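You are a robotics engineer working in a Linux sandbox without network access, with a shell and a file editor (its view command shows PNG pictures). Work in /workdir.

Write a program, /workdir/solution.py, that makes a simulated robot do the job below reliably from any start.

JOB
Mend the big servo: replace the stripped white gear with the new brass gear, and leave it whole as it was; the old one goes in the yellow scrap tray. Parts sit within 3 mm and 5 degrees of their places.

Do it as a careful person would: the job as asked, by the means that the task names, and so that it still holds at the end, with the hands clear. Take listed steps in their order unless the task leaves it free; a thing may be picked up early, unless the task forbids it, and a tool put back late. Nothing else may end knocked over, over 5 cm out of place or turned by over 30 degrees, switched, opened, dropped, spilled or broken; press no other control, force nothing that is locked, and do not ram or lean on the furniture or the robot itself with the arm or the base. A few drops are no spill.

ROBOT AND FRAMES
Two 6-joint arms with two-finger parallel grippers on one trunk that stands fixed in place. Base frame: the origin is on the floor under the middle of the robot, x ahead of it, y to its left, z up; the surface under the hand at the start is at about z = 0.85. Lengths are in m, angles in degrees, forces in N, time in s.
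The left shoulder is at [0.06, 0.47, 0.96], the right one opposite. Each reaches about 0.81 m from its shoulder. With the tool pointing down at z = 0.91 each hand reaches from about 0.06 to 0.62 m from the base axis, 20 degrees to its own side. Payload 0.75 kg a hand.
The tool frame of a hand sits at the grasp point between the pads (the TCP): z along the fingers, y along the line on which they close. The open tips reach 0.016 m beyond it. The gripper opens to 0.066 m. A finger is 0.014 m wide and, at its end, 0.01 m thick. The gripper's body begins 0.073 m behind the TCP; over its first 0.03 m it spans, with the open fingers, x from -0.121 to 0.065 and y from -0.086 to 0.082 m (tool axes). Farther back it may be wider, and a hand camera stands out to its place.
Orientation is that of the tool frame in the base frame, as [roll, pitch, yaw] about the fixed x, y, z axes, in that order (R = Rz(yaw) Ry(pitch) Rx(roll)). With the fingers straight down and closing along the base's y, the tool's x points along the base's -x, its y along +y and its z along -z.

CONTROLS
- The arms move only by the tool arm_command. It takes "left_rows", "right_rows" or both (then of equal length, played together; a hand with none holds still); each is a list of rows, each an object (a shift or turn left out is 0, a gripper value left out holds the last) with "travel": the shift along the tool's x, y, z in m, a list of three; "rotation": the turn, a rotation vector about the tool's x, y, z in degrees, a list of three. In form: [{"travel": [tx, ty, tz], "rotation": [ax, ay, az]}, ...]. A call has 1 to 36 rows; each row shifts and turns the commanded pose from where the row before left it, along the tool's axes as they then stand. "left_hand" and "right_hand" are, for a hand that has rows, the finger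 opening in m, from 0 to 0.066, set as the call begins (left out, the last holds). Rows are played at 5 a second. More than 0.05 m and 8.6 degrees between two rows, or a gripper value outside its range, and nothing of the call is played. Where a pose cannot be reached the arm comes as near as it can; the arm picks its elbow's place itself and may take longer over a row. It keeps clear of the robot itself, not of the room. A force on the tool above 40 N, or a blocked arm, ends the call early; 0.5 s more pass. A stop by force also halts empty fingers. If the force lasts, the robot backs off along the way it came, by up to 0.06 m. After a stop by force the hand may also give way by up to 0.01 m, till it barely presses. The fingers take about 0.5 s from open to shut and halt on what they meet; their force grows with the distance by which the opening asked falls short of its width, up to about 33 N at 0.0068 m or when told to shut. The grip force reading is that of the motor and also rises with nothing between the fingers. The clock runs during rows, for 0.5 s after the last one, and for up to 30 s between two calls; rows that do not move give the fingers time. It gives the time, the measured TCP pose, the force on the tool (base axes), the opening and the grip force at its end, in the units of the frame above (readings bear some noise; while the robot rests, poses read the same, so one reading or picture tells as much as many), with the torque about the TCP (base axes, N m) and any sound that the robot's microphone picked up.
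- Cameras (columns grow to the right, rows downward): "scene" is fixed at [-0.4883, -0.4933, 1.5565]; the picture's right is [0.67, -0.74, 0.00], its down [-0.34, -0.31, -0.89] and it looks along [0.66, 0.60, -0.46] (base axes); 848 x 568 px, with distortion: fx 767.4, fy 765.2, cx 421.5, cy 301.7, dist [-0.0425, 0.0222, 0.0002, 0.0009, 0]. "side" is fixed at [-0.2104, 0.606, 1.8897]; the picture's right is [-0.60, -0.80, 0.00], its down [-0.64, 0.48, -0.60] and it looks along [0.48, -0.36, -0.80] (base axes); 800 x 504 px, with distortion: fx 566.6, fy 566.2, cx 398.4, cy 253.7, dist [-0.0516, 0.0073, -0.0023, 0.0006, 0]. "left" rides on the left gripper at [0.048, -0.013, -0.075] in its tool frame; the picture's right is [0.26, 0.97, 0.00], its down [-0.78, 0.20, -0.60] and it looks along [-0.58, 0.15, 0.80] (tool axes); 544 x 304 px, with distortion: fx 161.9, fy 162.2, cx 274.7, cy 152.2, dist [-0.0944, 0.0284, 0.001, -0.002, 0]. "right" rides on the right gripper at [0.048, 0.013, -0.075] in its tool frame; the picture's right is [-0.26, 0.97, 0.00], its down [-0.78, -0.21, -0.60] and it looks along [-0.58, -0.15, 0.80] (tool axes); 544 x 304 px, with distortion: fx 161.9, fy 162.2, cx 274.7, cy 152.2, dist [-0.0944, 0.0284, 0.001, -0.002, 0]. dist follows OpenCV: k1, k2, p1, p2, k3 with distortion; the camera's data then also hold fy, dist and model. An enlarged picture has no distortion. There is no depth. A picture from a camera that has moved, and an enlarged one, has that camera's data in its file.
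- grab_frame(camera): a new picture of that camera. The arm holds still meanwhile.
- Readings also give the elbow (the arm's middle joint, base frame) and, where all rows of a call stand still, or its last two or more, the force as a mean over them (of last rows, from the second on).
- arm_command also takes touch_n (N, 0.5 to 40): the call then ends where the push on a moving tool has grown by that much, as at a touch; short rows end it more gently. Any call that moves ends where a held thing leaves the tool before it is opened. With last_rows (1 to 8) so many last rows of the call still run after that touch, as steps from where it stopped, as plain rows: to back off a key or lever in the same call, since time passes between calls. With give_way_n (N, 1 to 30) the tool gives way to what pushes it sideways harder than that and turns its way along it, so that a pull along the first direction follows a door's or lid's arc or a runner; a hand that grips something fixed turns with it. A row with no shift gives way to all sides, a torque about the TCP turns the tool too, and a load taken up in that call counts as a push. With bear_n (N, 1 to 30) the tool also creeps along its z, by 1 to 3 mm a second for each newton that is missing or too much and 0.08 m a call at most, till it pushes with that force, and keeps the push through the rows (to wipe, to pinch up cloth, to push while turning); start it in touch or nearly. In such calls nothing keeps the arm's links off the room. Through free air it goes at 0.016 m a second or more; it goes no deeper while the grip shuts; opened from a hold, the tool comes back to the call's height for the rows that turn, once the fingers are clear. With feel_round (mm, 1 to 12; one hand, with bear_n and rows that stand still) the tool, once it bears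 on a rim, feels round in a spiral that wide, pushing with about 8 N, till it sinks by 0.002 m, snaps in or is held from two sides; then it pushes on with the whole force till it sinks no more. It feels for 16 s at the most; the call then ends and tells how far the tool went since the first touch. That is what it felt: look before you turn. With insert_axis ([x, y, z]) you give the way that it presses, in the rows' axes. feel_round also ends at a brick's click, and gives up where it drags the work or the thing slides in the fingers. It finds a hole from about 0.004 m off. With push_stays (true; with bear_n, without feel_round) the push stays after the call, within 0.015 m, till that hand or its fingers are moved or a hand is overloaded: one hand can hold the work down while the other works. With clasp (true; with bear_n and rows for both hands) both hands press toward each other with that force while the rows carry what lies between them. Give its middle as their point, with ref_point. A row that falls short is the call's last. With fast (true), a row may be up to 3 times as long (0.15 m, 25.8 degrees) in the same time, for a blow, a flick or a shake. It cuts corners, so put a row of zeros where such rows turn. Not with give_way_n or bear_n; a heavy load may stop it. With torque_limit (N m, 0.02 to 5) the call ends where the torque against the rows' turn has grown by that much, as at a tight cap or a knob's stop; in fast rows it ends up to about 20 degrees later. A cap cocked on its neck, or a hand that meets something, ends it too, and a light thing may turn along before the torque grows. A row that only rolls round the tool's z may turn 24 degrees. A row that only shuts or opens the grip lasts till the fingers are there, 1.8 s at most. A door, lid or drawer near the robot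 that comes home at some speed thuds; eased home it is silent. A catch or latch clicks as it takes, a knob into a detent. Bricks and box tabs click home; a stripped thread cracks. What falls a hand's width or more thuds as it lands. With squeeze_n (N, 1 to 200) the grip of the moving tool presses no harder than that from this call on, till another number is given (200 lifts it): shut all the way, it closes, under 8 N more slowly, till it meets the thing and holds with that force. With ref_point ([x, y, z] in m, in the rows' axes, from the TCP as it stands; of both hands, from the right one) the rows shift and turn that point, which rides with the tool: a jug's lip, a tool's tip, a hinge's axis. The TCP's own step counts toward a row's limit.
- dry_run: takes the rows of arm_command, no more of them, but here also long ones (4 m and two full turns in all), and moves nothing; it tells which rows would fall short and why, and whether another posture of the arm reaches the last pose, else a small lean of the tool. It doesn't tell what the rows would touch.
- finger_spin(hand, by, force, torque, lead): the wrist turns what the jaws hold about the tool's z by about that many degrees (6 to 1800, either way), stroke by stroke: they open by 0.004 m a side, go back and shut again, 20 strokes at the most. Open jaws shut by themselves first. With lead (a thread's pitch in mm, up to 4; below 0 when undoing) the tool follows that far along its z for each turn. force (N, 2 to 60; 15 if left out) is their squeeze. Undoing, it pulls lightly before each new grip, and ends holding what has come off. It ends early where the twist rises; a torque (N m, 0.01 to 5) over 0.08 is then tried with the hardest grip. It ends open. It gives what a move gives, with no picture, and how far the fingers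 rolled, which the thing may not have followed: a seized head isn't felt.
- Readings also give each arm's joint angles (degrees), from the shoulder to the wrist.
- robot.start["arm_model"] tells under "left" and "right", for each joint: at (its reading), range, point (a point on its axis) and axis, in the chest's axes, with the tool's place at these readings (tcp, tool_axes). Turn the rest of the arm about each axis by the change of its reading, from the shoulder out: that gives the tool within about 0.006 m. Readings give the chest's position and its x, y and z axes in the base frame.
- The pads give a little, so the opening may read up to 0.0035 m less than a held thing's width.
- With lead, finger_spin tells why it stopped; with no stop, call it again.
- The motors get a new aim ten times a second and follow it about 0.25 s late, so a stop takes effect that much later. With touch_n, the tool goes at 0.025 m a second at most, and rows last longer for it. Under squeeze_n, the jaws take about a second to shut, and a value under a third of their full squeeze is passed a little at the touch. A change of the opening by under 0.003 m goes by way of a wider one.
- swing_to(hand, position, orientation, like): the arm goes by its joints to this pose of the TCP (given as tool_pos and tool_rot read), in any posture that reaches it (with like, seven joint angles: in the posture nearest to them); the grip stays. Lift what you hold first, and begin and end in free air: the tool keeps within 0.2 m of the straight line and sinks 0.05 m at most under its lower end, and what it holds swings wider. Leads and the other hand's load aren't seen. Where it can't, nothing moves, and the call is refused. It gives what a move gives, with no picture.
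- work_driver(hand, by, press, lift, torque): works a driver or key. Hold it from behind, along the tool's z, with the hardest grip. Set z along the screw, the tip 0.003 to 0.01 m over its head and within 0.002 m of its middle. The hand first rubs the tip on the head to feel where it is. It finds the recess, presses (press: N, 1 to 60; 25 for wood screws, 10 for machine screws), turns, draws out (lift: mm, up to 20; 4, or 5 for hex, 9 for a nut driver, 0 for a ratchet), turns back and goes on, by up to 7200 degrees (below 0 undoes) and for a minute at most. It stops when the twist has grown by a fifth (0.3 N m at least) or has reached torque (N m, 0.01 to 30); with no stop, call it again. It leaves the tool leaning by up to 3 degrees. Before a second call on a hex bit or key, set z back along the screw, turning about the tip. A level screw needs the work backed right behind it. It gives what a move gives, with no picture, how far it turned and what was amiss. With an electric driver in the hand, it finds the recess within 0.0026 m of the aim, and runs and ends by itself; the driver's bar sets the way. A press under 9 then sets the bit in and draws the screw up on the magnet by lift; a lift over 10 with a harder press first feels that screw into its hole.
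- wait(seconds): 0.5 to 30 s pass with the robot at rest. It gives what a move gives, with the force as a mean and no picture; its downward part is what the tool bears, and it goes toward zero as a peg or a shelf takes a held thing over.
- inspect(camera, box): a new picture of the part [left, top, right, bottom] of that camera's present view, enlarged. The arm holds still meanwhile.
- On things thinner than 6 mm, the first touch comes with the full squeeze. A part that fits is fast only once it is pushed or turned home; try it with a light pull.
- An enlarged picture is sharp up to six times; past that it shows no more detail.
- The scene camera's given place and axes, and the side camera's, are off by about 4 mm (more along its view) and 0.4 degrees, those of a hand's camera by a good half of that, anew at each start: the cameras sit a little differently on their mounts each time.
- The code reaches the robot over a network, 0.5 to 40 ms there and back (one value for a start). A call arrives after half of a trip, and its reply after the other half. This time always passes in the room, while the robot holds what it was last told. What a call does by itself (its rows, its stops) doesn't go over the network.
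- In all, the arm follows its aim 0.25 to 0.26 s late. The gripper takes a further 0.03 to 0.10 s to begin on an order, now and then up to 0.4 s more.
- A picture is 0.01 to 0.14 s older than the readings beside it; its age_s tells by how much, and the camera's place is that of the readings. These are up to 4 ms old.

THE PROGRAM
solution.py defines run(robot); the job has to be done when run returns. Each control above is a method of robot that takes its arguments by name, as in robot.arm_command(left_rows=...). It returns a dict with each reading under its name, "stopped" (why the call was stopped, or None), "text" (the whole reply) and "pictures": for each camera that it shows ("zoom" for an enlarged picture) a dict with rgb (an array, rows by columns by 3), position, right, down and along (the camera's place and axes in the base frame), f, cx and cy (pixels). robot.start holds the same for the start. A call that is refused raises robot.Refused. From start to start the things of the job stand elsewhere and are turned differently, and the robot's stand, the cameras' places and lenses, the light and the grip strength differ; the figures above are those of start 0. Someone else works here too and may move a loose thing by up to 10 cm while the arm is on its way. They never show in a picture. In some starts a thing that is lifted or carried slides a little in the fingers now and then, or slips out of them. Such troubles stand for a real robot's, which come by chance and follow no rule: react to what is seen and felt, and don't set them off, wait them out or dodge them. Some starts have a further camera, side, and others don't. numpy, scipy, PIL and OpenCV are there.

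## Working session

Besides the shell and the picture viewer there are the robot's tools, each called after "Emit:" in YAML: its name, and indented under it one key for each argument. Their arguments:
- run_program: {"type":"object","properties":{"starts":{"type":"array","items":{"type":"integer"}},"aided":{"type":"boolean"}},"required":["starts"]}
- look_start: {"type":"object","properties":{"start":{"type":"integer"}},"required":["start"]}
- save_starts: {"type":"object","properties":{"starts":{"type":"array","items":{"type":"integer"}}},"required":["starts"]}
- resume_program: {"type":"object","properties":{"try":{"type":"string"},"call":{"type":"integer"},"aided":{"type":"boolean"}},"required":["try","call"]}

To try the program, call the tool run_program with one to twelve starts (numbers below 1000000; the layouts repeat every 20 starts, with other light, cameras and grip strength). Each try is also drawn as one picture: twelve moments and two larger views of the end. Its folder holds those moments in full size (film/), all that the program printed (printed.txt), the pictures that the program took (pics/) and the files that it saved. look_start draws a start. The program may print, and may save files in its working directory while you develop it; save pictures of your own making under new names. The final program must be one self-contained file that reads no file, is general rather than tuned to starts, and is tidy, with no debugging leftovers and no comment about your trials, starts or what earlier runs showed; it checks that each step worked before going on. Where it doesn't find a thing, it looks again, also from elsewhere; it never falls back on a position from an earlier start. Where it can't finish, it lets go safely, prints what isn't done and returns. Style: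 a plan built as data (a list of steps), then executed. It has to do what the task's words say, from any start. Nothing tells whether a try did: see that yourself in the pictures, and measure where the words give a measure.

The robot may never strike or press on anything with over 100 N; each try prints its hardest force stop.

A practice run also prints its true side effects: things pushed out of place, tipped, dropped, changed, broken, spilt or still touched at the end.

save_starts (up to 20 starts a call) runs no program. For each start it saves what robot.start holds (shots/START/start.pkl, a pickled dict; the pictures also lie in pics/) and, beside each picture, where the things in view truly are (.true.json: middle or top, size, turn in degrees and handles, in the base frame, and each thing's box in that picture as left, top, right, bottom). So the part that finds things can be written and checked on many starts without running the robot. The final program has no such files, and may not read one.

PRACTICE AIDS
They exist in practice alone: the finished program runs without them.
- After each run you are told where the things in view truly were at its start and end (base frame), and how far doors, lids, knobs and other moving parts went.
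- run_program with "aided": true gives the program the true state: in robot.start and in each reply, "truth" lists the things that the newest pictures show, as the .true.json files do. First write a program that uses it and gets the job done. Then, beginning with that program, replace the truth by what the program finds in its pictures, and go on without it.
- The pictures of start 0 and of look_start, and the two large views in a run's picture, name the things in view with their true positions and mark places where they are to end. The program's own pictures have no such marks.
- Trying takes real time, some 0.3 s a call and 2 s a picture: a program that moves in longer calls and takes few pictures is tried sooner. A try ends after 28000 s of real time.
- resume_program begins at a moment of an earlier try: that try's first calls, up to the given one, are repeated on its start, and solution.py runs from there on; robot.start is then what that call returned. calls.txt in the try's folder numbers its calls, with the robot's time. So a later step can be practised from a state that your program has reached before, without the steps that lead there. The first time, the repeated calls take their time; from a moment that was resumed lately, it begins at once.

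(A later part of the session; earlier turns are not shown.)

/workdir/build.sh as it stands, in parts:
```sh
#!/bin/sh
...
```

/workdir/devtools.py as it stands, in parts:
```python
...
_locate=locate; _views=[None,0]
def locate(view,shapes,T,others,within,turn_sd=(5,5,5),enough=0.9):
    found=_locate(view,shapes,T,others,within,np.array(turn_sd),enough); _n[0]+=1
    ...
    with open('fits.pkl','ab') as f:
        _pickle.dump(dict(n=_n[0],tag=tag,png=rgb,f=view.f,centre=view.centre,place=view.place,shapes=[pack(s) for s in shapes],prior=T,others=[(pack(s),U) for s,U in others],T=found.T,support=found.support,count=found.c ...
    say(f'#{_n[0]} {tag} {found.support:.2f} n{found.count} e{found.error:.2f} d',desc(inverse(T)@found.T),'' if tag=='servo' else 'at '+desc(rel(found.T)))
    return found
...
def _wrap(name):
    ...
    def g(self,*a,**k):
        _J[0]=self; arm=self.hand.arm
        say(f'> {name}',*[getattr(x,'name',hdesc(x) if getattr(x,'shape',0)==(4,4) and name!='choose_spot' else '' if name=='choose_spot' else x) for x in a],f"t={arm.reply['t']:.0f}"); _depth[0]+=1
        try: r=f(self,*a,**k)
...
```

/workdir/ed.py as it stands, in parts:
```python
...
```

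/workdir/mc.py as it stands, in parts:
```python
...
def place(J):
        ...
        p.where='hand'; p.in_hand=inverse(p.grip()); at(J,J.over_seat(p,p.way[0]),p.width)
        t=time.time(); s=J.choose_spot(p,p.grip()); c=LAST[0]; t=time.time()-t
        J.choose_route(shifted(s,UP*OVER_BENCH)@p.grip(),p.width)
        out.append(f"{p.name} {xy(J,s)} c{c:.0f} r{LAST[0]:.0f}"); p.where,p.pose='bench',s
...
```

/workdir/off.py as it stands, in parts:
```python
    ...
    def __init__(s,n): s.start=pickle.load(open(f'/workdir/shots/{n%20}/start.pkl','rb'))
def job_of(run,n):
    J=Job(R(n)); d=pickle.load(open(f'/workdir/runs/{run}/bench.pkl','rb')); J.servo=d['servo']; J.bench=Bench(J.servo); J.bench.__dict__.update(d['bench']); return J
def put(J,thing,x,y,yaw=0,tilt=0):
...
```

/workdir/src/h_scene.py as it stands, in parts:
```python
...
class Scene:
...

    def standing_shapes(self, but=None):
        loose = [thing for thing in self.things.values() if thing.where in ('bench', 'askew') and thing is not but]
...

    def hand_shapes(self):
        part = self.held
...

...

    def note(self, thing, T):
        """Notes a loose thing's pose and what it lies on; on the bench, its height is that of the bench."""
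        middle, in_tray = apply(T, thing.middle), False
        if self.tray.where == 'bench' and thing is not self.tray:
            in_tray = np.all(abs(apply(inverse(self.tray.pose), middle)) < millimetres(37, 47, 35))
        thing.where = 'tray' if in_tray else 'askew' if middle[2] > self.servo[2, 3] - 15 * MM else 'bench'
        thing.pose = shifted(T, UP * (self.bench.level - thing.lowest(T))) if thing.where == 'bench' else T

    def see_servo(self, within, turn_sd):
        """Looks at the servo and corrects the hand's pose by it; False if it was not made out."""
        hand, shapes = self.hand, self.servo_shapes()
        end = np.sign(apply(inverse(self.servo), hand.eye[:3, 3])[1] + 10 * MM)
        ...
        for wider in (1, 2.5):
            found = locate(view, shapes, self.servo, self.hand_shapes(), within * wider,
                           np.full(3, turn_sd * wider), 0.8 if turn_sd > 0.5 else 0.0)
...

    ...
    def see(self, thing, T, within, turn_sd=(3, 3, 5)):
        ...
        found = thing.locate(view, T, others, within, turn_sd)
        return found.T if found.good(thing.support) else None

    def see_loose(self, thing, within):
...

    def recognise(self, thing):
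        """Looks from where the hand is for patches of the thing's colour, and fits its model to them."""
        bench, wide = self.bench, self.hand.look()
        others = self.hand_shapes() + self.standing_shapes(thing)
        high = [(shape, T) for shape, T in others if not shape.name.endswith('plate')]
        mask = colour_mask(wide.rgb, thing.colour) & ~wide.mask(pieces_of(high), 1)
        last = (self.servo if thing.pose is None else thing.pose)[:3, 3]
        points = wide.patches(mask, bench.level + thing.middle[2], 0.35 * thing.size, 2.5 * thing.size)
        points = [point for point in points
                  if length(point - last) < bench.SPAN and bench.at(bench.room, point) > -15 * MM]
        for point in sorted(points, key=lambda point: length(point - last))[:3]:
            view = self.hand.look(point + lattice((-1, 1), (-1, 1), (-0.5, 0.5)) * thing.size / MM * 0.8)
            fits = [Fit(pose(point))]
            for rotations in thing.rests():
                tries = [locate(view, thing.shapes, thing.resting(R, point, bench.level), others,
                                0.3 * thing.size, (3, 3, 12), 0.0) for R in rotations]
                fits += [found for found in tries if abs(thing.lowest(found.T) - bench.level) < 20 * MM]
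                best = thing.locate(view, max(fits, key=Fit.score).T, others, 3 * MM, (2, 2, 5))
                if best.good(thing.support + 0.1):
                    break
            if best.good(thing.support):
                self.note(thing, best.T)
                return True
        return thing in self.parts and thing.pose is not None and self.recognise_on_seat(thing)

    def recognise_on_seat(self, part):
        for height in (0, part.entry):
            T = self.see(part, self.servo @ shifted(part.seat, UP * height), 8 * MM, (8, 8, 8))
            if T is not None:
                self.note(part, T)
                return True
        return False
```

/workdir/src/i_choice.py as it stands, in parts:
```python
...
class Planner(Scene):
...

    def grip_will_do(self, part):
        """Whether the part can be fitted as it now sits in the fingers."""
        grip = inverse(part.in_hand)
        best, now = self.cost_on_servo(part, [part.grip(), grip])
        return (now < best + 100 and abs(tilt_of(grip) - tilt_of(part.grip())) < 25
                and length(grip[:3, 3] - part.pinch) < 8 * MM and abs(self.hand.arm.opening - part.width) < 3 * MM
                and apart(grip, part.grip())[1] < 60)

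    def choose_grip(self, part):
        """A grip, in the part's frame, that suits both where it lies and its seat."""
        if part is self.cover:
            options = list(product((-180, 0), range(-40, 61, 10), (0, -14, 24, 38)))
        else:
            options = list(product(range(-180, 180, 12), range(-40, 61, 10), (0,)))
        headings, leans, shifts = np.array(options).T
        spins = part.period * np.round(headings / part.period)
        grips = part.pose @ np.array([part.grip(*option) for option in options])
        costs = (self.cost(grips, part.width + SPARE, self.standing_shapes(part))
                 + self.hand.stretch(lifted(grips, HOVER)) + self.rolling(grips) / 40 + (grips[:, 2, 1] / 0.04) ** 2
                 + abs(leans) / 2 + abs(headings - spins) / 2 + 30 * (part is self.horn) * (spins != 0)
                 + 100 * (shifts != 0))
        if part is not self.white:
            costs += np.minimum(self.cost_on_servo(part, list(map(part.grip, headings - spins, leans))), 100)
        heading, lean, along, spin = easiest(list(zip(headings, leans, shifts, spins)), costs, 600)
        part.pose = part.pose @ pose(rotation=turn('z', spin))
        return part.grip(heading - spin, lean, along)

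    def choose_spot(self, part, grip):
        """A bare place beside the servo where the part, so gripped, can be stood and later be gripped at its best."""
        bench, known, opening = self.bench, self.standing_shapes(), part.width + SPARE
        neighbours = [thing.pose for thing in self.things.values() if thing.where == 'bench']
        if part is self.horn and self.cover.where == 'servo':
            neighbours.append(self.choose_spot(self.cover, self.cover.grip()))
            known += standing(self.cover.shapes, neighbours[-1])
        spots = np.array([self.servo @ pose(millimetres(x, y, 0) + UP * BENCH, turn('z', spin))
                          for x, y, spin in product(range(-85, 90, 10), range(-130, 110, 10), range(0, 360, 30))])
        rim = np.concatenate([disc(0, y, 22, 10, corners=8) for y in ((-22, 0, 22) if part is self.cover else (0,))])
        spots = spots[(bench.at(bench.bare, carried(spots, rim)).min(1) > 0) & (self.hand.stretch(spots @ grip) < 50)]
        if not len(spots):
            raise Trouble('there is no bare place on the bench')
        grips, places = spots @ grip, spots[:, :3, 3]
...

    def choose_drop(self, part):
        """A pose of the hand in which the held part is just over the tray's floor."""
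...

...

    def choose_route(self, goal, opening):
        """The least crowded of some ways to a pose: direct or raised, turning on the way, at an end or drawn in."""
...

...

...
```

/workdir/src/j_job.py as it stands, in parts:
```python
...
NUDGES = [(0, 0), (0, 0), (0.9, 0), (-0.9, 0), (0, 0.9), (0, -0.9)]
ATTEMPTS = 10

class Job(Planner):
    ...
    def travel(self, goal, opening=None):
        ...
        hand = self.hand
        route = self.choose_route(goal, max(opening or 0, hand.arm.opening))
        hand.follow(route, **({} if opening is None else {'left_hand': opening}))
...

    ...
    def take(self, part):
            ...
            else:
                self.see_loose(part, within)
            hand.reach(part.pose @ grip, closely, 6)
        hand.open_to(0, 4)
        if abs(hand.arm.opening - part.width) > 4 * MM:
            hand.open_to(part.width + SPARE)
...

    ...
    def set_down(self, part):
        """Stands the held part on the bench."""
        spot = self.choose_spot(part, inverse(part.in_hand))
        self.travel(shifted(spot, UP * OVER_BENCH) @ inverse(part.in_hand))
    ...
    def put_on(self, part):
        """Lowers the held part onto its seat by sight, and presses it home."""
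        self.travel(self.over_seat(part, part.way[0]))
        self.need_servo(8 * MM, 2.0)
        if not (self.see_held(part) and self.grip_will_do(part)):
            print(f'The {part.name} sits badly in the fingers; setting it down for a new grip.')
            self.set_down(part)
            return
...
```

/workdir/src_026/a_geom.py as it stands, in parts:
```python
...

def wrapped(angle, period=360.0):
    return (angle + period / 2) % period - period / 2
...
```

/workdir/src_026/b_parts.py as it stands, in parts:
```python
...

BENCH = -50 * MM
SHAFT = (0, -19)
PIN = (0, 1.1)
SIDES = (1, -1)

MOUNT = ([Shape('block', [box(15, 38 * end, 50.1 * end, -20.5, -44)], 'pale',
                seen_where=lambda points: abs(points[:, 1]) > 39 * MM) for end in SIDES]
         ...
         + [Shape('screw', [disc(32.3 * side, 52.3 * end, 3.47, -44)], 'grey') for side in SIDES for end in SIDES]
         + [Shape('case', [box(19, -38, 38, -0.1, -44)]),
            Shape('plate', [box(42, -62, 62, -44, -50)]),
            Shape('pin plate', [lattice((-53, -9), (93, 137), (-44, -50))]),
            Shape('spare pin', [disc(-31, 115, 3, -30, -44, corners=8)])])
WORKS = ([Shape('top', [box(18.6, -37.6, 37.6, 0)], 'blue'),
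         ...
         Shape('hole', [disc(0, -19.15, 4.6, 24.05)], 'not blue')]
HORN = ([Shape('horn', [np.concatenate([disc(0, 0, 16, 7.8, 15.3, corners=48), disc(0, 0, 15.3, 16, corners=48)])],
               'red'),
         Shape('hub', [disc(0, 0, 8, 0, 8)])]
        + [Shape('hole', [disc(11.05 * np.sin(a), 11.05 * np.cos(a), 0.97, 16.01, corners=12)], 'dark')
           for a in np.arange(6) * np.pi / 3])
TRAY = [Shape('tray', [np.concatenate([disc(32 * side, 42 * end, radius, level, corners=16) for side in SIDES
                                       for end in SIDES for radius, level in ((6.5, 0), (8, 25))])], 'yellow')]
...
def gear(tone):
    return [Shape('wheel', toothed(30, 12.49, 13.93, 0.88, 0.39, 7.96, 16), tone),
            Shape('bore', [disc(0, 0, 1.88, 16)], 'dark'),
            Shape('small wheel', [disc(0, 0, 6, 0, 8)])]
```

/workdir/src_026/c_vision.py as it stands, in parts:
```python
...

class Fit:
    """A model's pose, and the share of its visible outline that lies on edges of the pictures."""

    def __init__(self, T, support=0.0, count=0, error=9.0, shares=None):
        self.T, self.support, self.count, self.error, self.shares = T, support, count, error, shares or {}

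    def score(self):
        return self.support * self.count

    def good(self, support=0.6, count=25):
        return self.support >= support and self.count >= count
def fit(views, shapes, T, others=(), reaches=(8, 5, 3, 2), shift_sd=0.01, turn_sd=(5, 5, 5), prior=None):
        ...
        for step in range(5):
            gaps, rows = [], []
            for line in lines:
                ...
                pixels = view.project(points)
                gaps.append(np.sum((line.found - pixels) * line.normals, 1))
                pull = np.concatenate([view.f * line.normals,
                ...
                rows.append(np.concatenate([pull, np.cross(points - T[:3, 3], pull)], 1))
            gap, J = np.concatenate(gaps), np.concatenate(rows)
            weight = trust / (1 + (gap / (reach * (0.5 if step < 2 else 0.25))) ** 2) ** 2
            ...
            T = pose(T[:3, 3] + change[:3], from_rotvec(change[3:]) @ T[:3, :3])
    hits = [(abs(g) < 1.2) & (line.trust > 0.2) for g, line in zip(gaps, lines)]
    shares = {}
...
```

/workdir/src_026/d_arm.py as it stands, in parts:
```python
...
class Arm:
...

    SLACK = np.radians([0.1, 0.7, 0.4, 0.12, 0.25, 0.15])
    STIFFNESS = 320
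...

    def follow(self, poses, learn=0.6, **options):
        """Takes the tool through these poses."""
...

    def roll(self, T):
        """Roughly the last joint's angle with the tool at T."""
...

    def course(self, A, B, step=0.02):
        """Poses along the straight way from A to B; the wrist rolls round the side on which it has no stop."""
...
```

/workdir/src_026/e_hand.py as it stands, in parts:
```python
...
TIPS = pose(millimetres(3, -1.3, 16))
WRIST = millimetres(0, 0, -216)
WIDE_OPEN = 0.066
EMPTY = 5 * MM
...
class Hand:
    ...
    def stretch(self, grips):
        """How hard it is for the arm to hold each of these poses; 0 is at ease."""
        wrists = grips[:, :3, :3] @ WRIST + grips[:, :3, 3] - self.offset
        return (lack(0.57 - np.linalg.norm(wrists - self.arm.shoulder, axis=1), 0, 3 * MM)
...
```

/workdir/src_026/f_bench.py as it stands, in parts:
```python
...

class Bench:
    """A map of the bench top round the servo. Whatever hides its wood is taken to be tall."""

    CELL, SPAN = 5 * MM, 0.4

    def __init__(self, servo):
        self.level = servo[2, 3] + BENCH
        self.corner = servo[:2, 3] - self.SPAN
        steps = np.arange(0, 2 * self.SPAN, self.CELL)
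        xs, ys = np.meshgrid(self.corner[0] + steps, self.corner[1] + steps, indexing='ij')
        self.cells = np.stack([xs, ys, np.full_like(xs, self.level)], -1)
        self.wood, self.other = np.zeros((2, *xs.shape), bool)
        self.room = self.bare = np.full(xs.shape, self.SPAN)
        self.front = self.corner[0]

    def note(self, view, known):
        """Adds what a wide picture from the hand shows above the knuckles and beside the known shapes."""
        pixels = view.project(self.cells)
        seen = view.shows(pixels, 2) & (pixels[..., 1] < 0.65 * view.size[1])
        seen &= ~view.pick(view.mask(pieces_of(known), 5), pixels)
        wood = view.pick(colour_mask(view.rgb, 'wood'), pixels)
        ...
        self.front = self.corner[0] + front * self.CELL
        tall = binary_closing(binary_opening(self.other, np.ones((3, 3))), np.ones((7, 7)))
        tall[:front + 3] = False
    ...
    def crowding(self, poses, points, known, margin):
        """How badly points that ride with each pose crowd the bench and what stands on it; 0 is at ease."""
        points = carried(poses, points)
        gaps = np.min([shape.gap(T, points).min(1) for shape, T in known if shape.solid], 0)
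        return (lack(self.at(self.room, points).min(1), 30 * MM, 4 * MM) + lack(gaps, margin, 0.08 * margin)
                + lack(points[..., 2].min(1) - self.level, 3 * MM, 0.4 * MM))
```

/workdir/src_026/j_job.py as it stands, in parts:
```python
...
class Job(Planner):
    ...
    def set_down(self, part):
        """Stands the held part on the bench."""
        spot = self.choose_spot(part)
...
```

View /workdir/v/a.png

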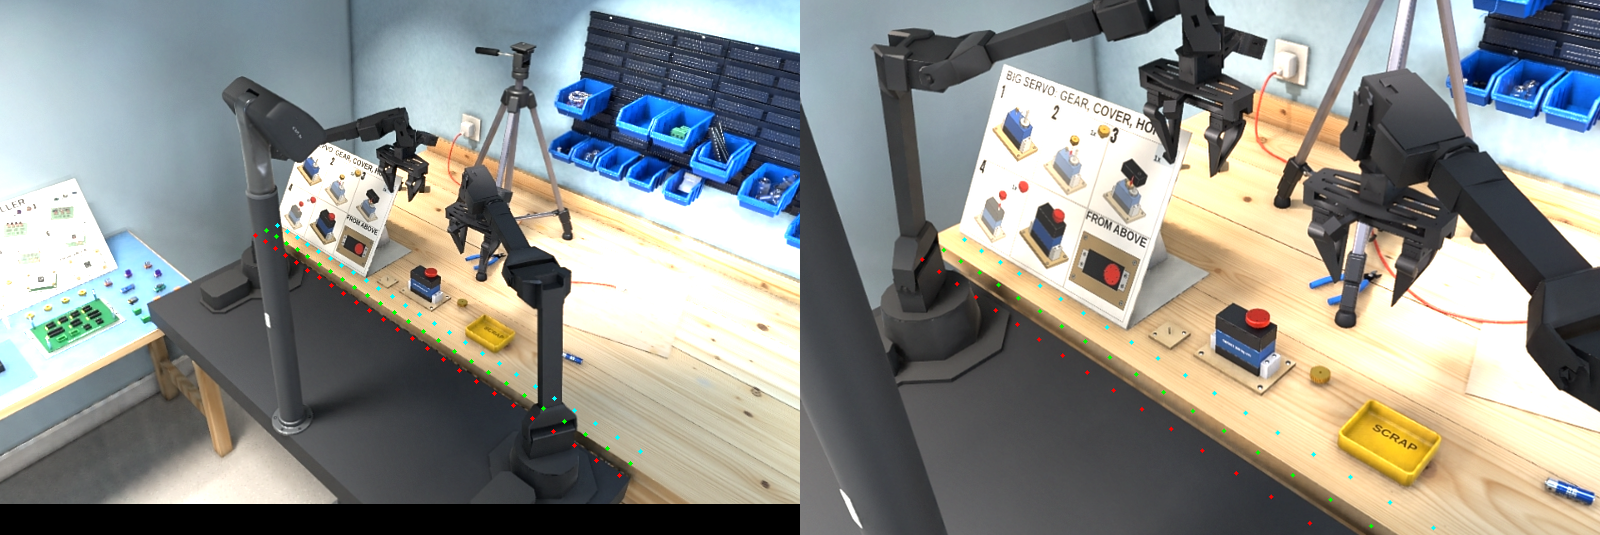

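```bash
cd /workdir && cp -r src src_027 && python3 - <<'E'
from ed import *
# ---- geometry
sub('a_','''def wrapped(''','''def lean_of(T):
    """How far a hand leans about its closing axis, toward its camera's side."""
    return np.degrees(np.arctan2(-T[..., 2, 0], -T[..., 2, 2]))


def wrapped(''')
# ---- parts
sub('b_parts','''HORN = ([Shape('horn', [np.concatenate([disc(0, 0, 16, 7.8, 15.3, corners=48), disc(0, 0, 15.3, 16, corners=48)])],
               'red'),
         Shape('hub', [disc(0, 0, 8, 0, 8)])]
        + [Shape('hole', [disc(11.05 * np.sin(a), 11.05 * np.cos(a), 0.97, 16.01, corners=12)], 'dark')
           for a in np.arange(6) * np.pi / 3])''','''HORN = ([Shape('horn', [np.concatenate([disc(0, 0, 16, 7.8, 15.3, corners=48), disc(0, 0, 15.3, 16, corners=48)])],
               'red'),
         Shape('hub', [disc(0, 0, 8, 0, 8)]),
         Shape('hole', [disc(0, 0, 4.2, -0.01)], 'dark')]
        + [Shape('hole', [disc(11.05 * np.sin(a), 11.05 * np.cos(a), 0.97, 16.01, corners=12)], 'dark')
           for a in np.arange(6) * np.pi / 3])''')
sub('b_parts','''            Shape('bore', [disc(0, 0, 1.88, 16)], 'dark'),
''','''            Shape('hole', [disc(0, 0, 1.88, 16)], 'dark'),
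            Shape('hole', [disc(0, 0, 1.88, 0)], 'dark'),
''')
# ---- vision
cut('c_','class Fit:','    def score(self)','''class Fit:
    """A model's pose, and the share and count of the points of its visible outline that lie on edges of the picture.

    `holes` counts such points round its holes, less those that lie on no edge.
    """

    def __init__(self, T, support=0.0, count=0, holes=0):
        self.T, self.support, self.count, self.holes = T, support, count, holes

''')
cut('c_','    hits = [(abs(g) < 1.2)','def locate(','''    hits = np.concatenate([(abs(g) < 1.2) & (line.trust > 0.2) for g, line in zip(gaps, lines)])
    shapes = [line.shape for line in lines for _ in line.points]
    return Fit(T, float(np.average(hits, weights=[shape.weight for shape in shapes])), int(hits.sum()),
               sum(1 if hit else -1 for hit, shape in zip(hits, shapes) if shape.name == 'hole'))


''')
# ---- arm
cut('d_','    def roll(self, T):','    def course(','''    def wrist(self, T):
        """With the hand at T: the wrist's distance from the shoulder, its bend, and the roll of the last joint."""
        out = T[..., :3, :3] @ self.WRIST + T[..., :3, 3] - self.shoulder
        distance = np.linalg.norm(out, axis=-1, keepdims=True)
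        out /= distance
        above = (UP - out * out[..., 2:]) / np.sqrt(1 - out[..., 2:] ** 2)
        straight = np.minimum(distance / self.BOTH_LINKS, 1)
        forearm = np.einsum('...ij,...i->j...', T[..., :3, :3], out * straight - above * np.sqrt(1 - straight ** 2))
        return distance[..., 0], np.degrees(np.arccos(forearm[2])), np.degrees(np.arctan2(-forearm[1], -forearm[0]))

    def roll(self, T):
        return self.wrist(T)[2]

''')
sub('d_','''    SLACK = np.radians''','''    WRIST, BOTH_LINKS = millimetres(0, 0, -216), 0.606
    SLACK = np.radians''')
sub('e_','''WRIST = millimetres(0, 0, -216)
''','')
cut('e_','        wrists = grips[:, :3, :3] @ WRIST','    def follow(','''        distance, bend, roll = self.arm.wrist(pose(-self.offset) @ grips)
        return (lack(0.57, distance, 3 * MM) + lack(0.585, distance, 0.7 * MM)
                + lack(bend, 25, 1.5) + lack(118, bend, 1) + lack(157, abs(roll), 1))

''')
# ---- bench
cut('f_','class Bench:','    def note(','''class Bench:
    """A map of the bench top round the servo.

    Whatever hides its wood is taken to be tall, but to lean back from the front edge as an easel does.
    """

    CELL, SPAN, EASEL = 5 * MM, 0.4, np.radians(56)

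    def __init__(self, servo):
        self.level = servo[2, 3] + BENCH
        self.corner = servo[:2, 3] - self.SPAN
        steps = np.arange(0, 2 * self.SPAN, self.CELL)
        xs, ys = np.meshgrid(self.corner[0] + steps, self.corner[1] + steps, indexing='ij')
        self.cells = np.stack([xs, ys, np.full_like(xs, self.level)], -1)
        self.wood, self.other = np.zeros((2, *xs.shape), bool)
        self.room = self.bare = np.full(xs.shape, self.SPAN)
        self.ground = self.level + PLATE * np.any([shape.gap(servo, self.cells + UP * MM) < 0 for shape in PLATES], 0)
        self.front = self.corner[0]

''')
cut('f_','        tall = binary_closing(','        self.room =','''        behind_edge = self.cells[..., 0] > self.front + 20 * MM
        tall = binary_closing(binary_opening(self.other & behind_edge, np.ones((3, 3))), np.ones((7, 7)))
''')
cut('f_','        points = carried(poses, points)',None,'''        points = carried(poses, points)
        x, _, z = np.moveaxis(points - [self.front, 0, self.level], -1, 0)
        room = np.maximum(self.at(self.room, points), z * np.cos(self.EASEL) - x * np.sin(self.EASEL))
        gaps = np.min([shape.gap(T, points).min(1) for shape, T in known if shape.solid and shape not in PLATES], 0)
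        return (lack(room.min(1), 30 * MM, 4 * MM) + lack(gaps, margin, 0.08 * margin)
                + lack((points[..., 2] - self.at(self.ground, points)).min(1), 0.4 * margin, 0.05 * margin))


''')
sub('b_parts','''MOUNT = ([Shape('block',''','''PLATES = [Shape('plate', [box(42, -62, 62, -44, -50)]), Shape('plate', [lattice((-53, -9), (93, 137), (-44, -50))])]
MOUNT = ([Shape('block',''')
sub('b_parts','''         + [Shape('case', [box(19, -38, 38, -0.1, -44)]),
            Shape('plate', [box(42, -62, 62, -44, -50)]),
            Shape('pin plate', [lattice((-53, -9), (93, 137), (-44, -50))]),
            Shape('spare pin', [disc(-31, 115, 3, -30, -44, corners=8)])])''','''         + [Shape('case', [box(19, -38, 38, -0.1, -44)]), Shape('spare pin', [disc(-31, 115, 3, -30, -44, corners=8)])]
         + PLATES)''')
sub('b_parts','''BENCH = -50 * MM
''','''BENCH = -50 * MM
PLATE = 6 * MM
''')
E
cat > src/g_things.py <<'E'
# ---------------------------------------------------------------- the loose things

LEANS = (-38, 48)


def landing(grip, spare):
    """How a part that is so gripped can best be stood down: quarter turns from upright, and the hand's lean."""
    across = abs(grip[2, 1]) > 0.7
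    lean = lean_of(turn('y', 90 * across) @ grip[:3, :3])
    return min((turns, np.clip(wrapped(lean + by), *LEANS))
               for turns, by in ((2 * across, 0), (1, 90), (1, -90), (2, 180))
               if LEANS[0] - spare <= wrapped(lean + by) <= LEANS[1] + spare)


class Thing:
    """Something loose: its model, its colour, and the ways in which it can come to rest.

    It looks the same after a turn by its period, and a fit finds its turn from about `catch` degrees off.
    Its outline also stays the same after a half turn about each of `flips`; only its holes tell those poses apart.
    It is on the 'bench', in the 'hand', in the 'tray', seated on the 'servo', 'askew' on top of it, or 'lost'.
    """

    def __init__(self, name, shapes, colour, period, catch, tilts=(), flips='', support=0.7):
        self.name, self.shapes, self.colour, self.support = name, shapes, colour, support
        self.period, self.catch, self.tilts = period, catch, tilts
        self.corners = corners_of(shapes)
        self.size = np.ptp(self.corners, axis=0).max()
        body = corners_of(shapes[:1])
        self.middle = (body.min(0) + body.max(0)) / 2
        self.flips = [pose(self.middle, turn(axis, 180)) @ pose(-self.middle) for axis in flips]
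        self.where, self.pose = 'lost', None

    def lowest(self, T):
        return apply(T, self.corners)[:, 2].min()

    def resting(self, rotation, point, level):
        """Its pose when it lies on that level, so turned, with its middle over the point."""
        return pose([*(point - rotation @ self.middle)[:2], level - self.lowest(pose(rotation=rotation))], rotation)

    def rests(self):
        """The rotations in which it may be found: first the upright ones, then the others."""
        yaw = 0 if self.pose is None else yaw_of(self.pose)
        spins = wrapped(np.arange(0, self.period, 2 * self.catch), self.period)
        return ([turn('z', yaw + spin) for spin in sorted(spins, key=abs)],
                [turn('z', way) @ turn(*tilt) for tilt in self.tilts for way in range(0, 360, 20)])

    def locate(self, view, T, others, within, turn_sd):
        if self.period > 20:
            return locate(view, self.shapes, T, others, within, turn_sd, 0.8)
        tries = [locate(view, self.shapes, T @ pose(rotation=turn('z', phase)), others, within, turn_sd, 0.0)
                 for phase in np.array([0, 1, -1]) * self.period / 3]
        return max(tries, key=Fit.score)

    def unflipped(self, view, found, others):
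        """The fit, or one with the same outline whose holes match the picture clearly better."""
        flipped = [fit([view], self.shapes, found.T @ flip, others, (4, 3, 2), 2 * MM, (2, 2, 2))
                   for flip in self.flips]
        return max([found] + [other for other in flipped if other.good(self.support) and other.holes > found.holes + 8],
                   key=lambda other: other.holes)


class Part(Thing):
    """A part of the servo, and how it is best gripped and fitted.

    Its way leads down to its seat, as (shift along the servo, height); its bore engages at the height `entry`.
    Its grips are listed as they differ from the best one.
    """

    def __init__(self, *thing, seat, way, entry, pinch, heading, lean, width, grips, snaps=True, **more):
        super().__init__(*thing, **more)
        self.seat, self.entry = pose(millimetres(*seat)), entry * MM
        self.way = [millimetres(0, aside, height) for aside, height in way]
        self.pinch, self.heading, self.lean, self.width = millimetres(*pinch), heading, lean, width * MM
        self.snaps, self.in_hand = snaps, None
        self.options = np.array(list(grips))
        self.grips = np.array([self.grip(*option) for option in self.options])
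        self.turns = np.array([landing(grip, 5)[0] for grip in self.grips])

    def grip(self, heading=0, lean=0, along=0, across=0):
        """The hand's pose in the part's frame, for a grip that differs by so much from the best one."""
        R = turn('y', across) @ grip_rotation(self.heading + heading, self.lean + lean)
        return pose(self.pinch + millimetres(0, along, 0) + 5 * MM * R[:, 2], R)

    def grips_at(self, T):
        """The numbers of the grips that come from above when it lies at T, and those grips kept off the ground."""
        grips = T @ self.grips
        usable = np.flatnonzero((abs(grips[:, 2, 1]) < 0.45) & (abs(lean_of(grips) - np.mean(LEANS)) < 48))
        grips = grips[usable]
        grips[:, 2, 3] = np.maximum(grips[:, 2, 3], self.lowest(T) + 2 * MM + 5 * MM * abs(grips[:, 2, 0]))
        return usable, inverse(T) @ grips

    def next_grips(self, T):
        """Some of the grips that bring it on furthest when it lies at T."""
        if tilt_of(T) < 20:
            return [self.grip()]
        usable, grips = self.grips_at(T)
        grips = grips[np.lexsort((abs((T @ grips)[:, 2, 1]).round(1), self.turns[usable]))]
        return grips[:4]


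def servo_parts():
    leans = range(-180, 180, 10)
    as_disc = dict(pinch=(0, 0, 12), tilts=[('x', 44), ('x', 90)], flips='x',
                   grips=list(product(range(-180, 180, 12), leans, [0], [0])))
    as_gear = dict(as_disc, seat=(*PIN, 0.3), way=[(5, 48), (5, 27), (5, 23), (0, 21.5)], entry=19, snaps=False,
                   heading=90, lean=20)
    return (Part('horn', HORN, 'red', 60, 8, seat=(*SHAFT, 26.5), way=[(0, 21.5), (0, 15), (0, 10.5)], entry=8,
                 heading=-90, lean=-10, width=30.5, **as_disc),
            Part('cover', COVER, 'black', 360, 10, support=0.65, tilts=[('x', 90), ('y', 90)], flips='xyz',
                 seat=(0, 0, 0), way=[(25, 48), (0, 44), (0, 22), (0, 14.5)], entry=12, pinch=(0, -11, 17),
                 heading=-90, lean=-10, width=37.4, grips=product((-180, 0), leans, (0, -14, 24, 38), (0, 90))),
            Part('white gear', gear('white'), 'white', 12, 6, support=0.45, width=24.8, **as_gear),
            Part('brass gear', gear('brass'), 'yellow', 12, 6, support=0.62, width=25.5, **as_gear))


E
python3 - <<'E'
from ed import *
# ---- scene
cut('h_','    def standing_shapes','    def hand_shapes','''    def loose_shapes(self, but=None):
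        loose = [thing for thing in self.things.values() if thing.where in ('bench', 'askew') and thing is not but]
        return [pair for thing in loose for pair in standing(thing.shapes, thing.pose)]

    def standing_shapes(self, but=None):
        return standing(self.servo_shapes(but), self.servo) + self.loose_shapes(but)

''')
cut('h_','    def note(','    def see_servo','''    def note(self, thing, T):
        """Notes a loose thing's pose and what it lies on; on the bench, its height is that of the ground there."""
        middle, in_tray = apply(T, thing.middle), False
        if self.tray.where == 'bench' and thing is not self.tray:
            in_tray = np.all(abs(apply(inverse(self.tray.pose), middle)) < millimetres(37, 47, 35))
        on_top = thing.lowest(T) > self.servo[2, 3] - 28 * MM and length((middle - self.servo[:3, 3])[:2]) < 60 * MM
        thing.where, thing.pose = 'tray' if in_tray else 'askew' if on_top else 'bench', T
        if thing.where == 'bench':
            thing.pose = shifted(T, UP * (self.bench.at(self.bench.ground, middle) - thing.lowest(T)))

''')
sub('h_','found = locate(view, shapes, self.servo, self.hand_shapes(), within * wider,','found = locate(view, shapes, self.servo, self.hand_shapes() + self.loose_shapes(), within * wider,')
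sub('h_','''        return found.T if found.good(thing.support) else None
''','''        if thing is not self.held and found.good(0.7 * thing.support):
            found = thing.unflipped(view, found, others)
        return found.T if found.good(thing.support) else None
''')
cut('h_','    def recognise(self',None,'''    def recognise(self, thing):
        """Looks from where the hand is for patches of the thing's colour, on the bench and then on the servo."""
        bench, servo, wide = self.bench, self.servo, self.hand.look()
        others = self.hand_shapes() + self.standing_shapes(thing)
        last = (servo if thing.pose is None else thing.pose)[:3, 3]
        coloured = colour_mask(wide.rgb, thing.colour)
        high = [(shape, T) for shape, T in others if shape not in PLATES]
        searches = [(bench.level, coloured & ~wide.mask(pieces_of(high), 1))]
        if thing in self.parts and thing.pose is not None:
            top = servo[2, 3] + 24 * MM * (self.cover.where == 'servo')
            above = wide.mask([apply(shifted(servo, UP * (top - servo[2, 3])), box(24, -44, 44, 5, 35))])
            unlike = [(shape, T) for shape, T in others if shape.name in ('finger', 'output gear', 'pinion', 'tray')]
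            searches.append((top, coloured & above & ~wide.mask(pieces_of(unlike))))
        for level, mask in searches:
            points = wide.patches(mask, level + 10 * MM, 0.3 * thing.size, 2.5 * thing.size)
            points = [point for point in points
                      if length(point - last) < bench.SPAN and bench.at(bench.room, point) > -15 * MM]
            if any(self.identify(thing, point, level, others)
                   for point in sorted(points, key=lambda point: length(point - last))[:3]):
                return True
        return False

    def identify(self, thing, point, level, others):
        """Tries the thing's model, in each way that it can rest, on what lies at that point."""
        view = self.hand.look(point + lattice((-1, 1), (-1, 1), (-0.5, 0.5)) * thing.size / MM * 0.8)
        fits = [Fit(pose(point))]
        for rotations in thing.rests():
            tries = [locate(view, thing.shapes, thing.resting(R, point, level), others, 0.3 * thing.size,
                            (6, 6, 12), 0.0) for R in rotations]
            fits += [found for found in tries if abs(thing.lowest(found.T) - level) < 22 * MM]
            best = thing.locate(view, max(fits, key=Fit.score).T, others, 3 * MM, (5, 5, 5))
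            best = thing.unflipped(view, best, others)
            if best.good(thing.support + 0.15):
                break
        if best.good(thing.support):
            self.note(thing, best.T)
        return best.good(thing.support)


''')
# ---- planner
cut('i_','    def grip_will_do','    def choose_drop','''    def grip_will_do(self, part):
        """Whether the part can be fitted as it now sits in the fingers."""
        grip = inverse(part.in_hand)
        best, now = self.cost_on_servo(part, [part.grip(), grip])
        distance, angle = apart(grip, part.grip())
        return (now < best + 100 and abs(lean_of(grip) - part.lean) < 25 and distance < 8 * MM and angle < 60
                and abs(self.hand.arm.opening - part.width) < 3 * MM)

    def easiest_goal(self, goals, costs, opening, limit):
        """The number of the easiest of these poses, with the way there counted in."""
        rolls, totals = np.round(self.hand.arm.roll(goals) / 45), np.full(len(goals), np.inf)
        for k in sorted((np.argmin(np.where(rolls == roll, costs, np.inf)) for roll in set(rolls)), key=costs.item):
            if costs[k] < min(totals.min(), limit):
                totals[k] = costs[k] + min(self.routes(goals[k], opening)[1]) / 10
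        return easiest(range(len(goals)), totals, limit)

    def choose_grip(self, part):
        """A grip, in the part's frame, that suits both where it lies and where it is to go."""
        usable, grips = part.grips_at(part.pose)
        headings, leans, shifts, _ = part.options[usable].T
        spins = part.period * np.round(headings / part.period)
        unspun = np.array([pose(rotation=turn('z', -spin)) for spin in spins]) @ grips
        grips = part.pose @ grips
        costs = (self.cost(grips, part.width + SPARE, self.standing_shapes(part)) + (grips[:, 2, 1] / 0.04) ** 2
                 + self.hand.stretch(lifted(grips, HOVER)) + self.rolling(grips) / 40 + 100 * (shifts != 0))
        if part is self.white:
            costs += abs(lean_of(grips) - part.lean) / 2
        else:
            unfit = (self.cost_on_servo(part, unspun) + abs(leans) / 2 + abs(headings - spins) / 2
                     + 30 * (part is self.horn) * (spins != 0) + 100 * (abs(leans) > 20))
            costs += np.minimum(unfit, 150) + 400 * (part.turns[usable] - part.turns[usable].min())
        best = self.easiest_goal(lifted(grips, HOVER), costs, part.width + SPARE, 1000)
        part.pose = part.pose @ pose(rotation=turn('z', spins[best]))
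        return unspun[best]

    def spots(self, part, grip):
        """Bare places beside the servo where the part, so gripped, can be stood and gripped again; their costs."""
        bench, known, opening = self.bench, self.standing_shapes(), part.width + SPARE
        neighbours = [thing.pose for thing in self.things.values() if thing.where == 'bench']
        if part is self.horn and self.cover.where == 'servo':
            neighbours.append(easiest(*self.spots(self.cover, self.cover.grip())))
            known += standing(self.cover.shapes, neighbours[-1])
        rest = part.resting(grip_rotation(0, landing(grip, 10)[1]) @ grip[:3, :3].T, np.zeros(3), BENCH)
        spots = np.array([self.servo @ pose(millimetres(x, y, 0), R) @ rest
                          for heading in range(0, 360, 30) for R in [turn('z', heading)]
                          for x, y in product(range(-85, 90, 10), range(-130, 110, 10))])
        rim = part.corners[::max(len(part.corners) // 40, 1)]
        bare = bench.at(bench.bare, carried(spots, rim)).min(1)
        fair = (bare > 4 * MM) & (self.hand.stretch(spots @ grip) < 50)
        if not fair.any():
            raise Trouble('there is no bare place on the bench')
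        spots, bare = spots[fair], bare[fair]
        grips, places = spots @ grip, spots[:, :3, :3] @ part.middle + spots[:, :3, 3]
        costs = (self.cost(grips, opening, known) + self.hand.stretch(lifted(grips, HOVER)) + self.rolling(grips) / 8
                 + np.min([self.cost(spots @ then, opening, known) for then in part.next_grips(rest)], 0) / 2
                 + np.linalg.norm(places - self.servo[:3, 3], axis=1) / 0.02 + lack(bare, 20 * MM, 4 * MM)
                 + lack(places[:, 0] - bench.front, 50 * MM, 8 * MM) + lack(bench.at(bench.room, places), 0.13, 0.01))
        for T in neighbours:
            costs += lack(np.linalg.norm(places - T[:3, 3], axis=1), 90 * MM, 5 * MM)
        return spots, costs + bench.crowding(lifted(spots, 20 * MM * 0), rim, known, 15 * MM)

    def choose_spot(self, part):
        spots, costs = self.spots(part, inverse(part.in_hand))
        goals = lifted(spots, OVER_BENCH) @ inverse(part.in_hand)
        return spots[self.easiest_goal(goals, costs, self.hand.arm.opening, 1000)]

''')
sub('i_','''        return spots, costs + bench.crowding(lifted(spots, 20 * MM * 0), rim, known, 15 * MM)
''','''        return spots, costs + lack(gaps(carried(spots, rim), known), 15 * MM, 1.2 * MM)
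''')
sub('f_','''        gaps = np.min([shape.gap(T, points).min(1) for shape, T in known if shape.solid and shape not in PLATES], 0)
        return (lack(room.min(1), 30 * MM, 4 * MM) + lack(gaps, margin, 0.08 * margin)
''','''        return (lack(room.min(1), 30 * MM, 4 * MM) + lack(gaps(points, known), margin, 0.08 * margin)
''')
sub('f_','''class Bench:''','''def gaps(clouds, known):
    """How near each cloud of points comes to the known shapes."""
    return np.min([shape.gap(T, clouds).min(1) for shape, T in known if shape.solid and shape not in PLATES], 0)


class Bench:''')
sub('c_','''            gaps, rows = [], []''','''            misses, rows = [], []''')
sub('c_','gaps.append(np.sum(','misses.append(np.sum(')
sub('c_','gap, J = np.concatenate(gaps), np.concatenate(rows)','gap, J = np.concatenate(misses), np.concatenate(rows)')
sub('c_',"hits = np.concatenate([(abs(g) < 1.2) & (line.trust > 0.2) for g, line in zip(gaps, lines)])","hits = (abs(gap) < 1.2) & (np.concatenate([line.trust for line in lines]) > 0.2)")
cut('i_','    def choose_route',None,'''    def routes(self, goal, opening):
        """Some ways to a pose, and their costs: direct or raised, turning on the way, at an end or drawn in."""
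        hand, part, points = self.hand, self.held, hand_skin(opening)
        if part:
            points = np.concatenate([points, apply(part.in_hand, part.corners[::max(len(part.corners) // 30, 1)])])

        def raised(G):
            lacking = self.servo[2, 3] + OVER_SERVO - apply(G, points)[:, 2].min()
            return [G, shifted(G, UP * lacking)] if lacking > MM else [G]

        routes, costs, known, inward = [], [], self.standing_shapes(), np.array([-0.07, 0, 0.02])
        for start, end in product(raised(hand.pose), raised(goal)):
            here, there = start[:3, 3], end[:3, 3]
            for place in (None, here, there, here + inward, there + inward, here + 2 * inward):
                middle = [] if place is None else [pose(place, start[:3, :3]), pose(place, end[:3, :3])]
                stops = [hand.pose, start, *middle, end, goal]
                legs = [hand.arm.course(A, B) for A, B in zip(stops, stops[1:]) if not np.allclose(A, B)]
                route = np.array([G for leg in legs for G in leg] or [goal])
                over_edge = lack(route[:, 0, 3] - self.bench.front, 30 * MM, 5 * MM) if part else 0
                routes.append(route)
                costs.append(np.sum(hand.stretch(route) + self.bench.crowding(route, points, known, 14 * MM)
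                                    + over_edge + 1))
        return routes, costs


''')
# ---- job
sub('j_','route = self.choose_route(goal, max(opening or 0, hand.arm.opening))','route = easiest(*self.routes(goal, max(opening or 0, hand.arm.opening)))')
sub('j_','self.choose_spot(part, inverse(part.in_hand))','self.choose_spot(part)')
sub('j_','''            else:
                self.see_loose(part, within)
''','''            else:
                before = part.pose
                self.see_loose(part, within)
                if apart(before, part.pose)[1] > 45:
                    raise Trouble(f'the {part.name} lies the other way round')
''')
sub('j_','''        if abs(hand.arm.opening - part.width) > 4 * MM:''','''        if abs(hand.arm.opening - np.ptp(part.corners @ grip[:3, 1]) + 2 * MM) > 4 * MM:''')
sub('j_','''        self.travel(self.over_seat(part, part.way[0]))
        self.need_servo(8 * MM, 2.0)
        if not (self.see_held(part) and self.grip_will_do(part)):
            print(f'The {part.name} sits badly in the fingers; setting it down for a new grip.')
''','''        if self.grip_will_do(part):
            self.travel(self.over_seat(part, part.way[0]))
            self.need_servo(8 * MM, 2.0)
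        if not (self.see_held(part) and self.grip_will_do(part)):
            print(f'The {part.name} cannot be fitted as it is held; setting it down for a new grip.')
''')
sub('j_','ATTEMPTS = 10','ATTEMPTS = 20')
sub('devtools.py',"shares=found.shares","holes=found.holes")
sub('devtools.py',"e{found.error:.2f}","h{found.holes}")
sub('devtools.py',"getattr(x,'shape',0)==(4,4) and name!='choose_spot' else '' if name=='choose_spot' else x)","getattr(x,'shape',0)==(4,4) else x)")
sub('mc.py',"s=J.choose_spot(p,p.grip())","s=J.choose_spot(p)")
sub('mc.py',"J.choose_route(shifted(s,UP*OVER_BENCH)@p.grip(),p.width)","easiest(*J.routes(shifted(s,UP*OVER_BENCH)@p.grip(),p.width))")
sub('off.py',"J.bench.__dict__.update(d['bench']); return J","J.bench.__dict__.update(d['bench']); b=J.bench; b.note(NOVIEW,[]); return J")
sub('off.py',"def job_of","NOVIEW=View(dict(rgb=np.full((4,4,3),100,np.uint8),f=100.,cx=-1e7,cy=-1e7),np.eye(4))\ndef job_of")
E
./build.sh; python3 mc.py 0
```

```text
0 brass (-72,42,0) horn (-35,-110,-0) c8 r9 cover (55,-130,-0) c12 r18 t1.7
1 brass (36,-102,0) horn (-85,0,-0) c13 r9 cover (-55,-120,-30) c13 r14 t1.3
2 brass (-59,111,0) horn (-75,20,-90) c22 r20 cover (-85,-70,-0) c22 r17 t1.0
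3 brass (-33,-137,0) horn (-75,40,-90) c32 r25 cover (-75,-60,-0) c20 r25 t0.6
4 brass (96,-113,-0) horn (-85,10,-0) c12 r9 cover (-55,-120,-30) c12 r12 t1.6
5 brass (-64,59,0) horn (35,-110,-0) c8 r10 cover (-55,-120,-30) c12 r15 t1.5
6 brass (76,99,-0) horn (-35,-110,-0) c8 r9 cover (55,-130,-0) c12 r22 t1.5
7 brass (83,65,0) horn (-45,-110,-0) c9 r11 cover (-75,-10,-0) c17 r29 t0.8
8 brass (-77,-73,0) horn (5,-110,-0) c9 r16 cover (-75,10,-0) c19 r22 t1.0
9 brass (-36,-118,-0) horn (-85,-80,-0) c48 r10 cover (-75,0,-0) c20 r31 t0.6
10 brass (73,-154,0) horn (-85,-10,-0) c18 r10 cover (-55,-120,-30) c12 r15 t1.5
11 brass (88,70,-0) horn (35,-110,-0) c8 r9 cover (-55,-120,-30) c12 r12 t1.5
12 brass (82,29,-0) horn (35,-110,-0) c7 r9 cover (-55,-120,-30) c14 r26 t1.5
13 brass (-24,-130,0) horn (-75,-70,-30) c20 r20 cover (-75,20,-0) c15 r10 t0.5
14 brass (-88,134,0) horn (25,-100,-0) c12 r24 cover (-55,-130,-30) c14 r21 t1.0
15 brass (-51,5,0) horn (-85,70,-150) c66 r99 cover (-75,-80,-0) c19 r34 t0.7
16 brass (-13,-137,-0) horn (-75,60,-90) c25 r26 cover (-85,-30,-0) c16 r12 t1.7
17 brass (-57,-90,0) horn (-75,70,-90) c36 r26 cover (-75,-10,-0) c22 r9 t0.8
18 brass (-75,45,0) horn (-35,-110,-0) c8 r9 cover (55,-130,-0) c10 r15 t1.5
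19 brass (102,46,0) horn (15,-100,-0) c14 r24 cover (-65,-120,-0) c15 r19 t0.7
```

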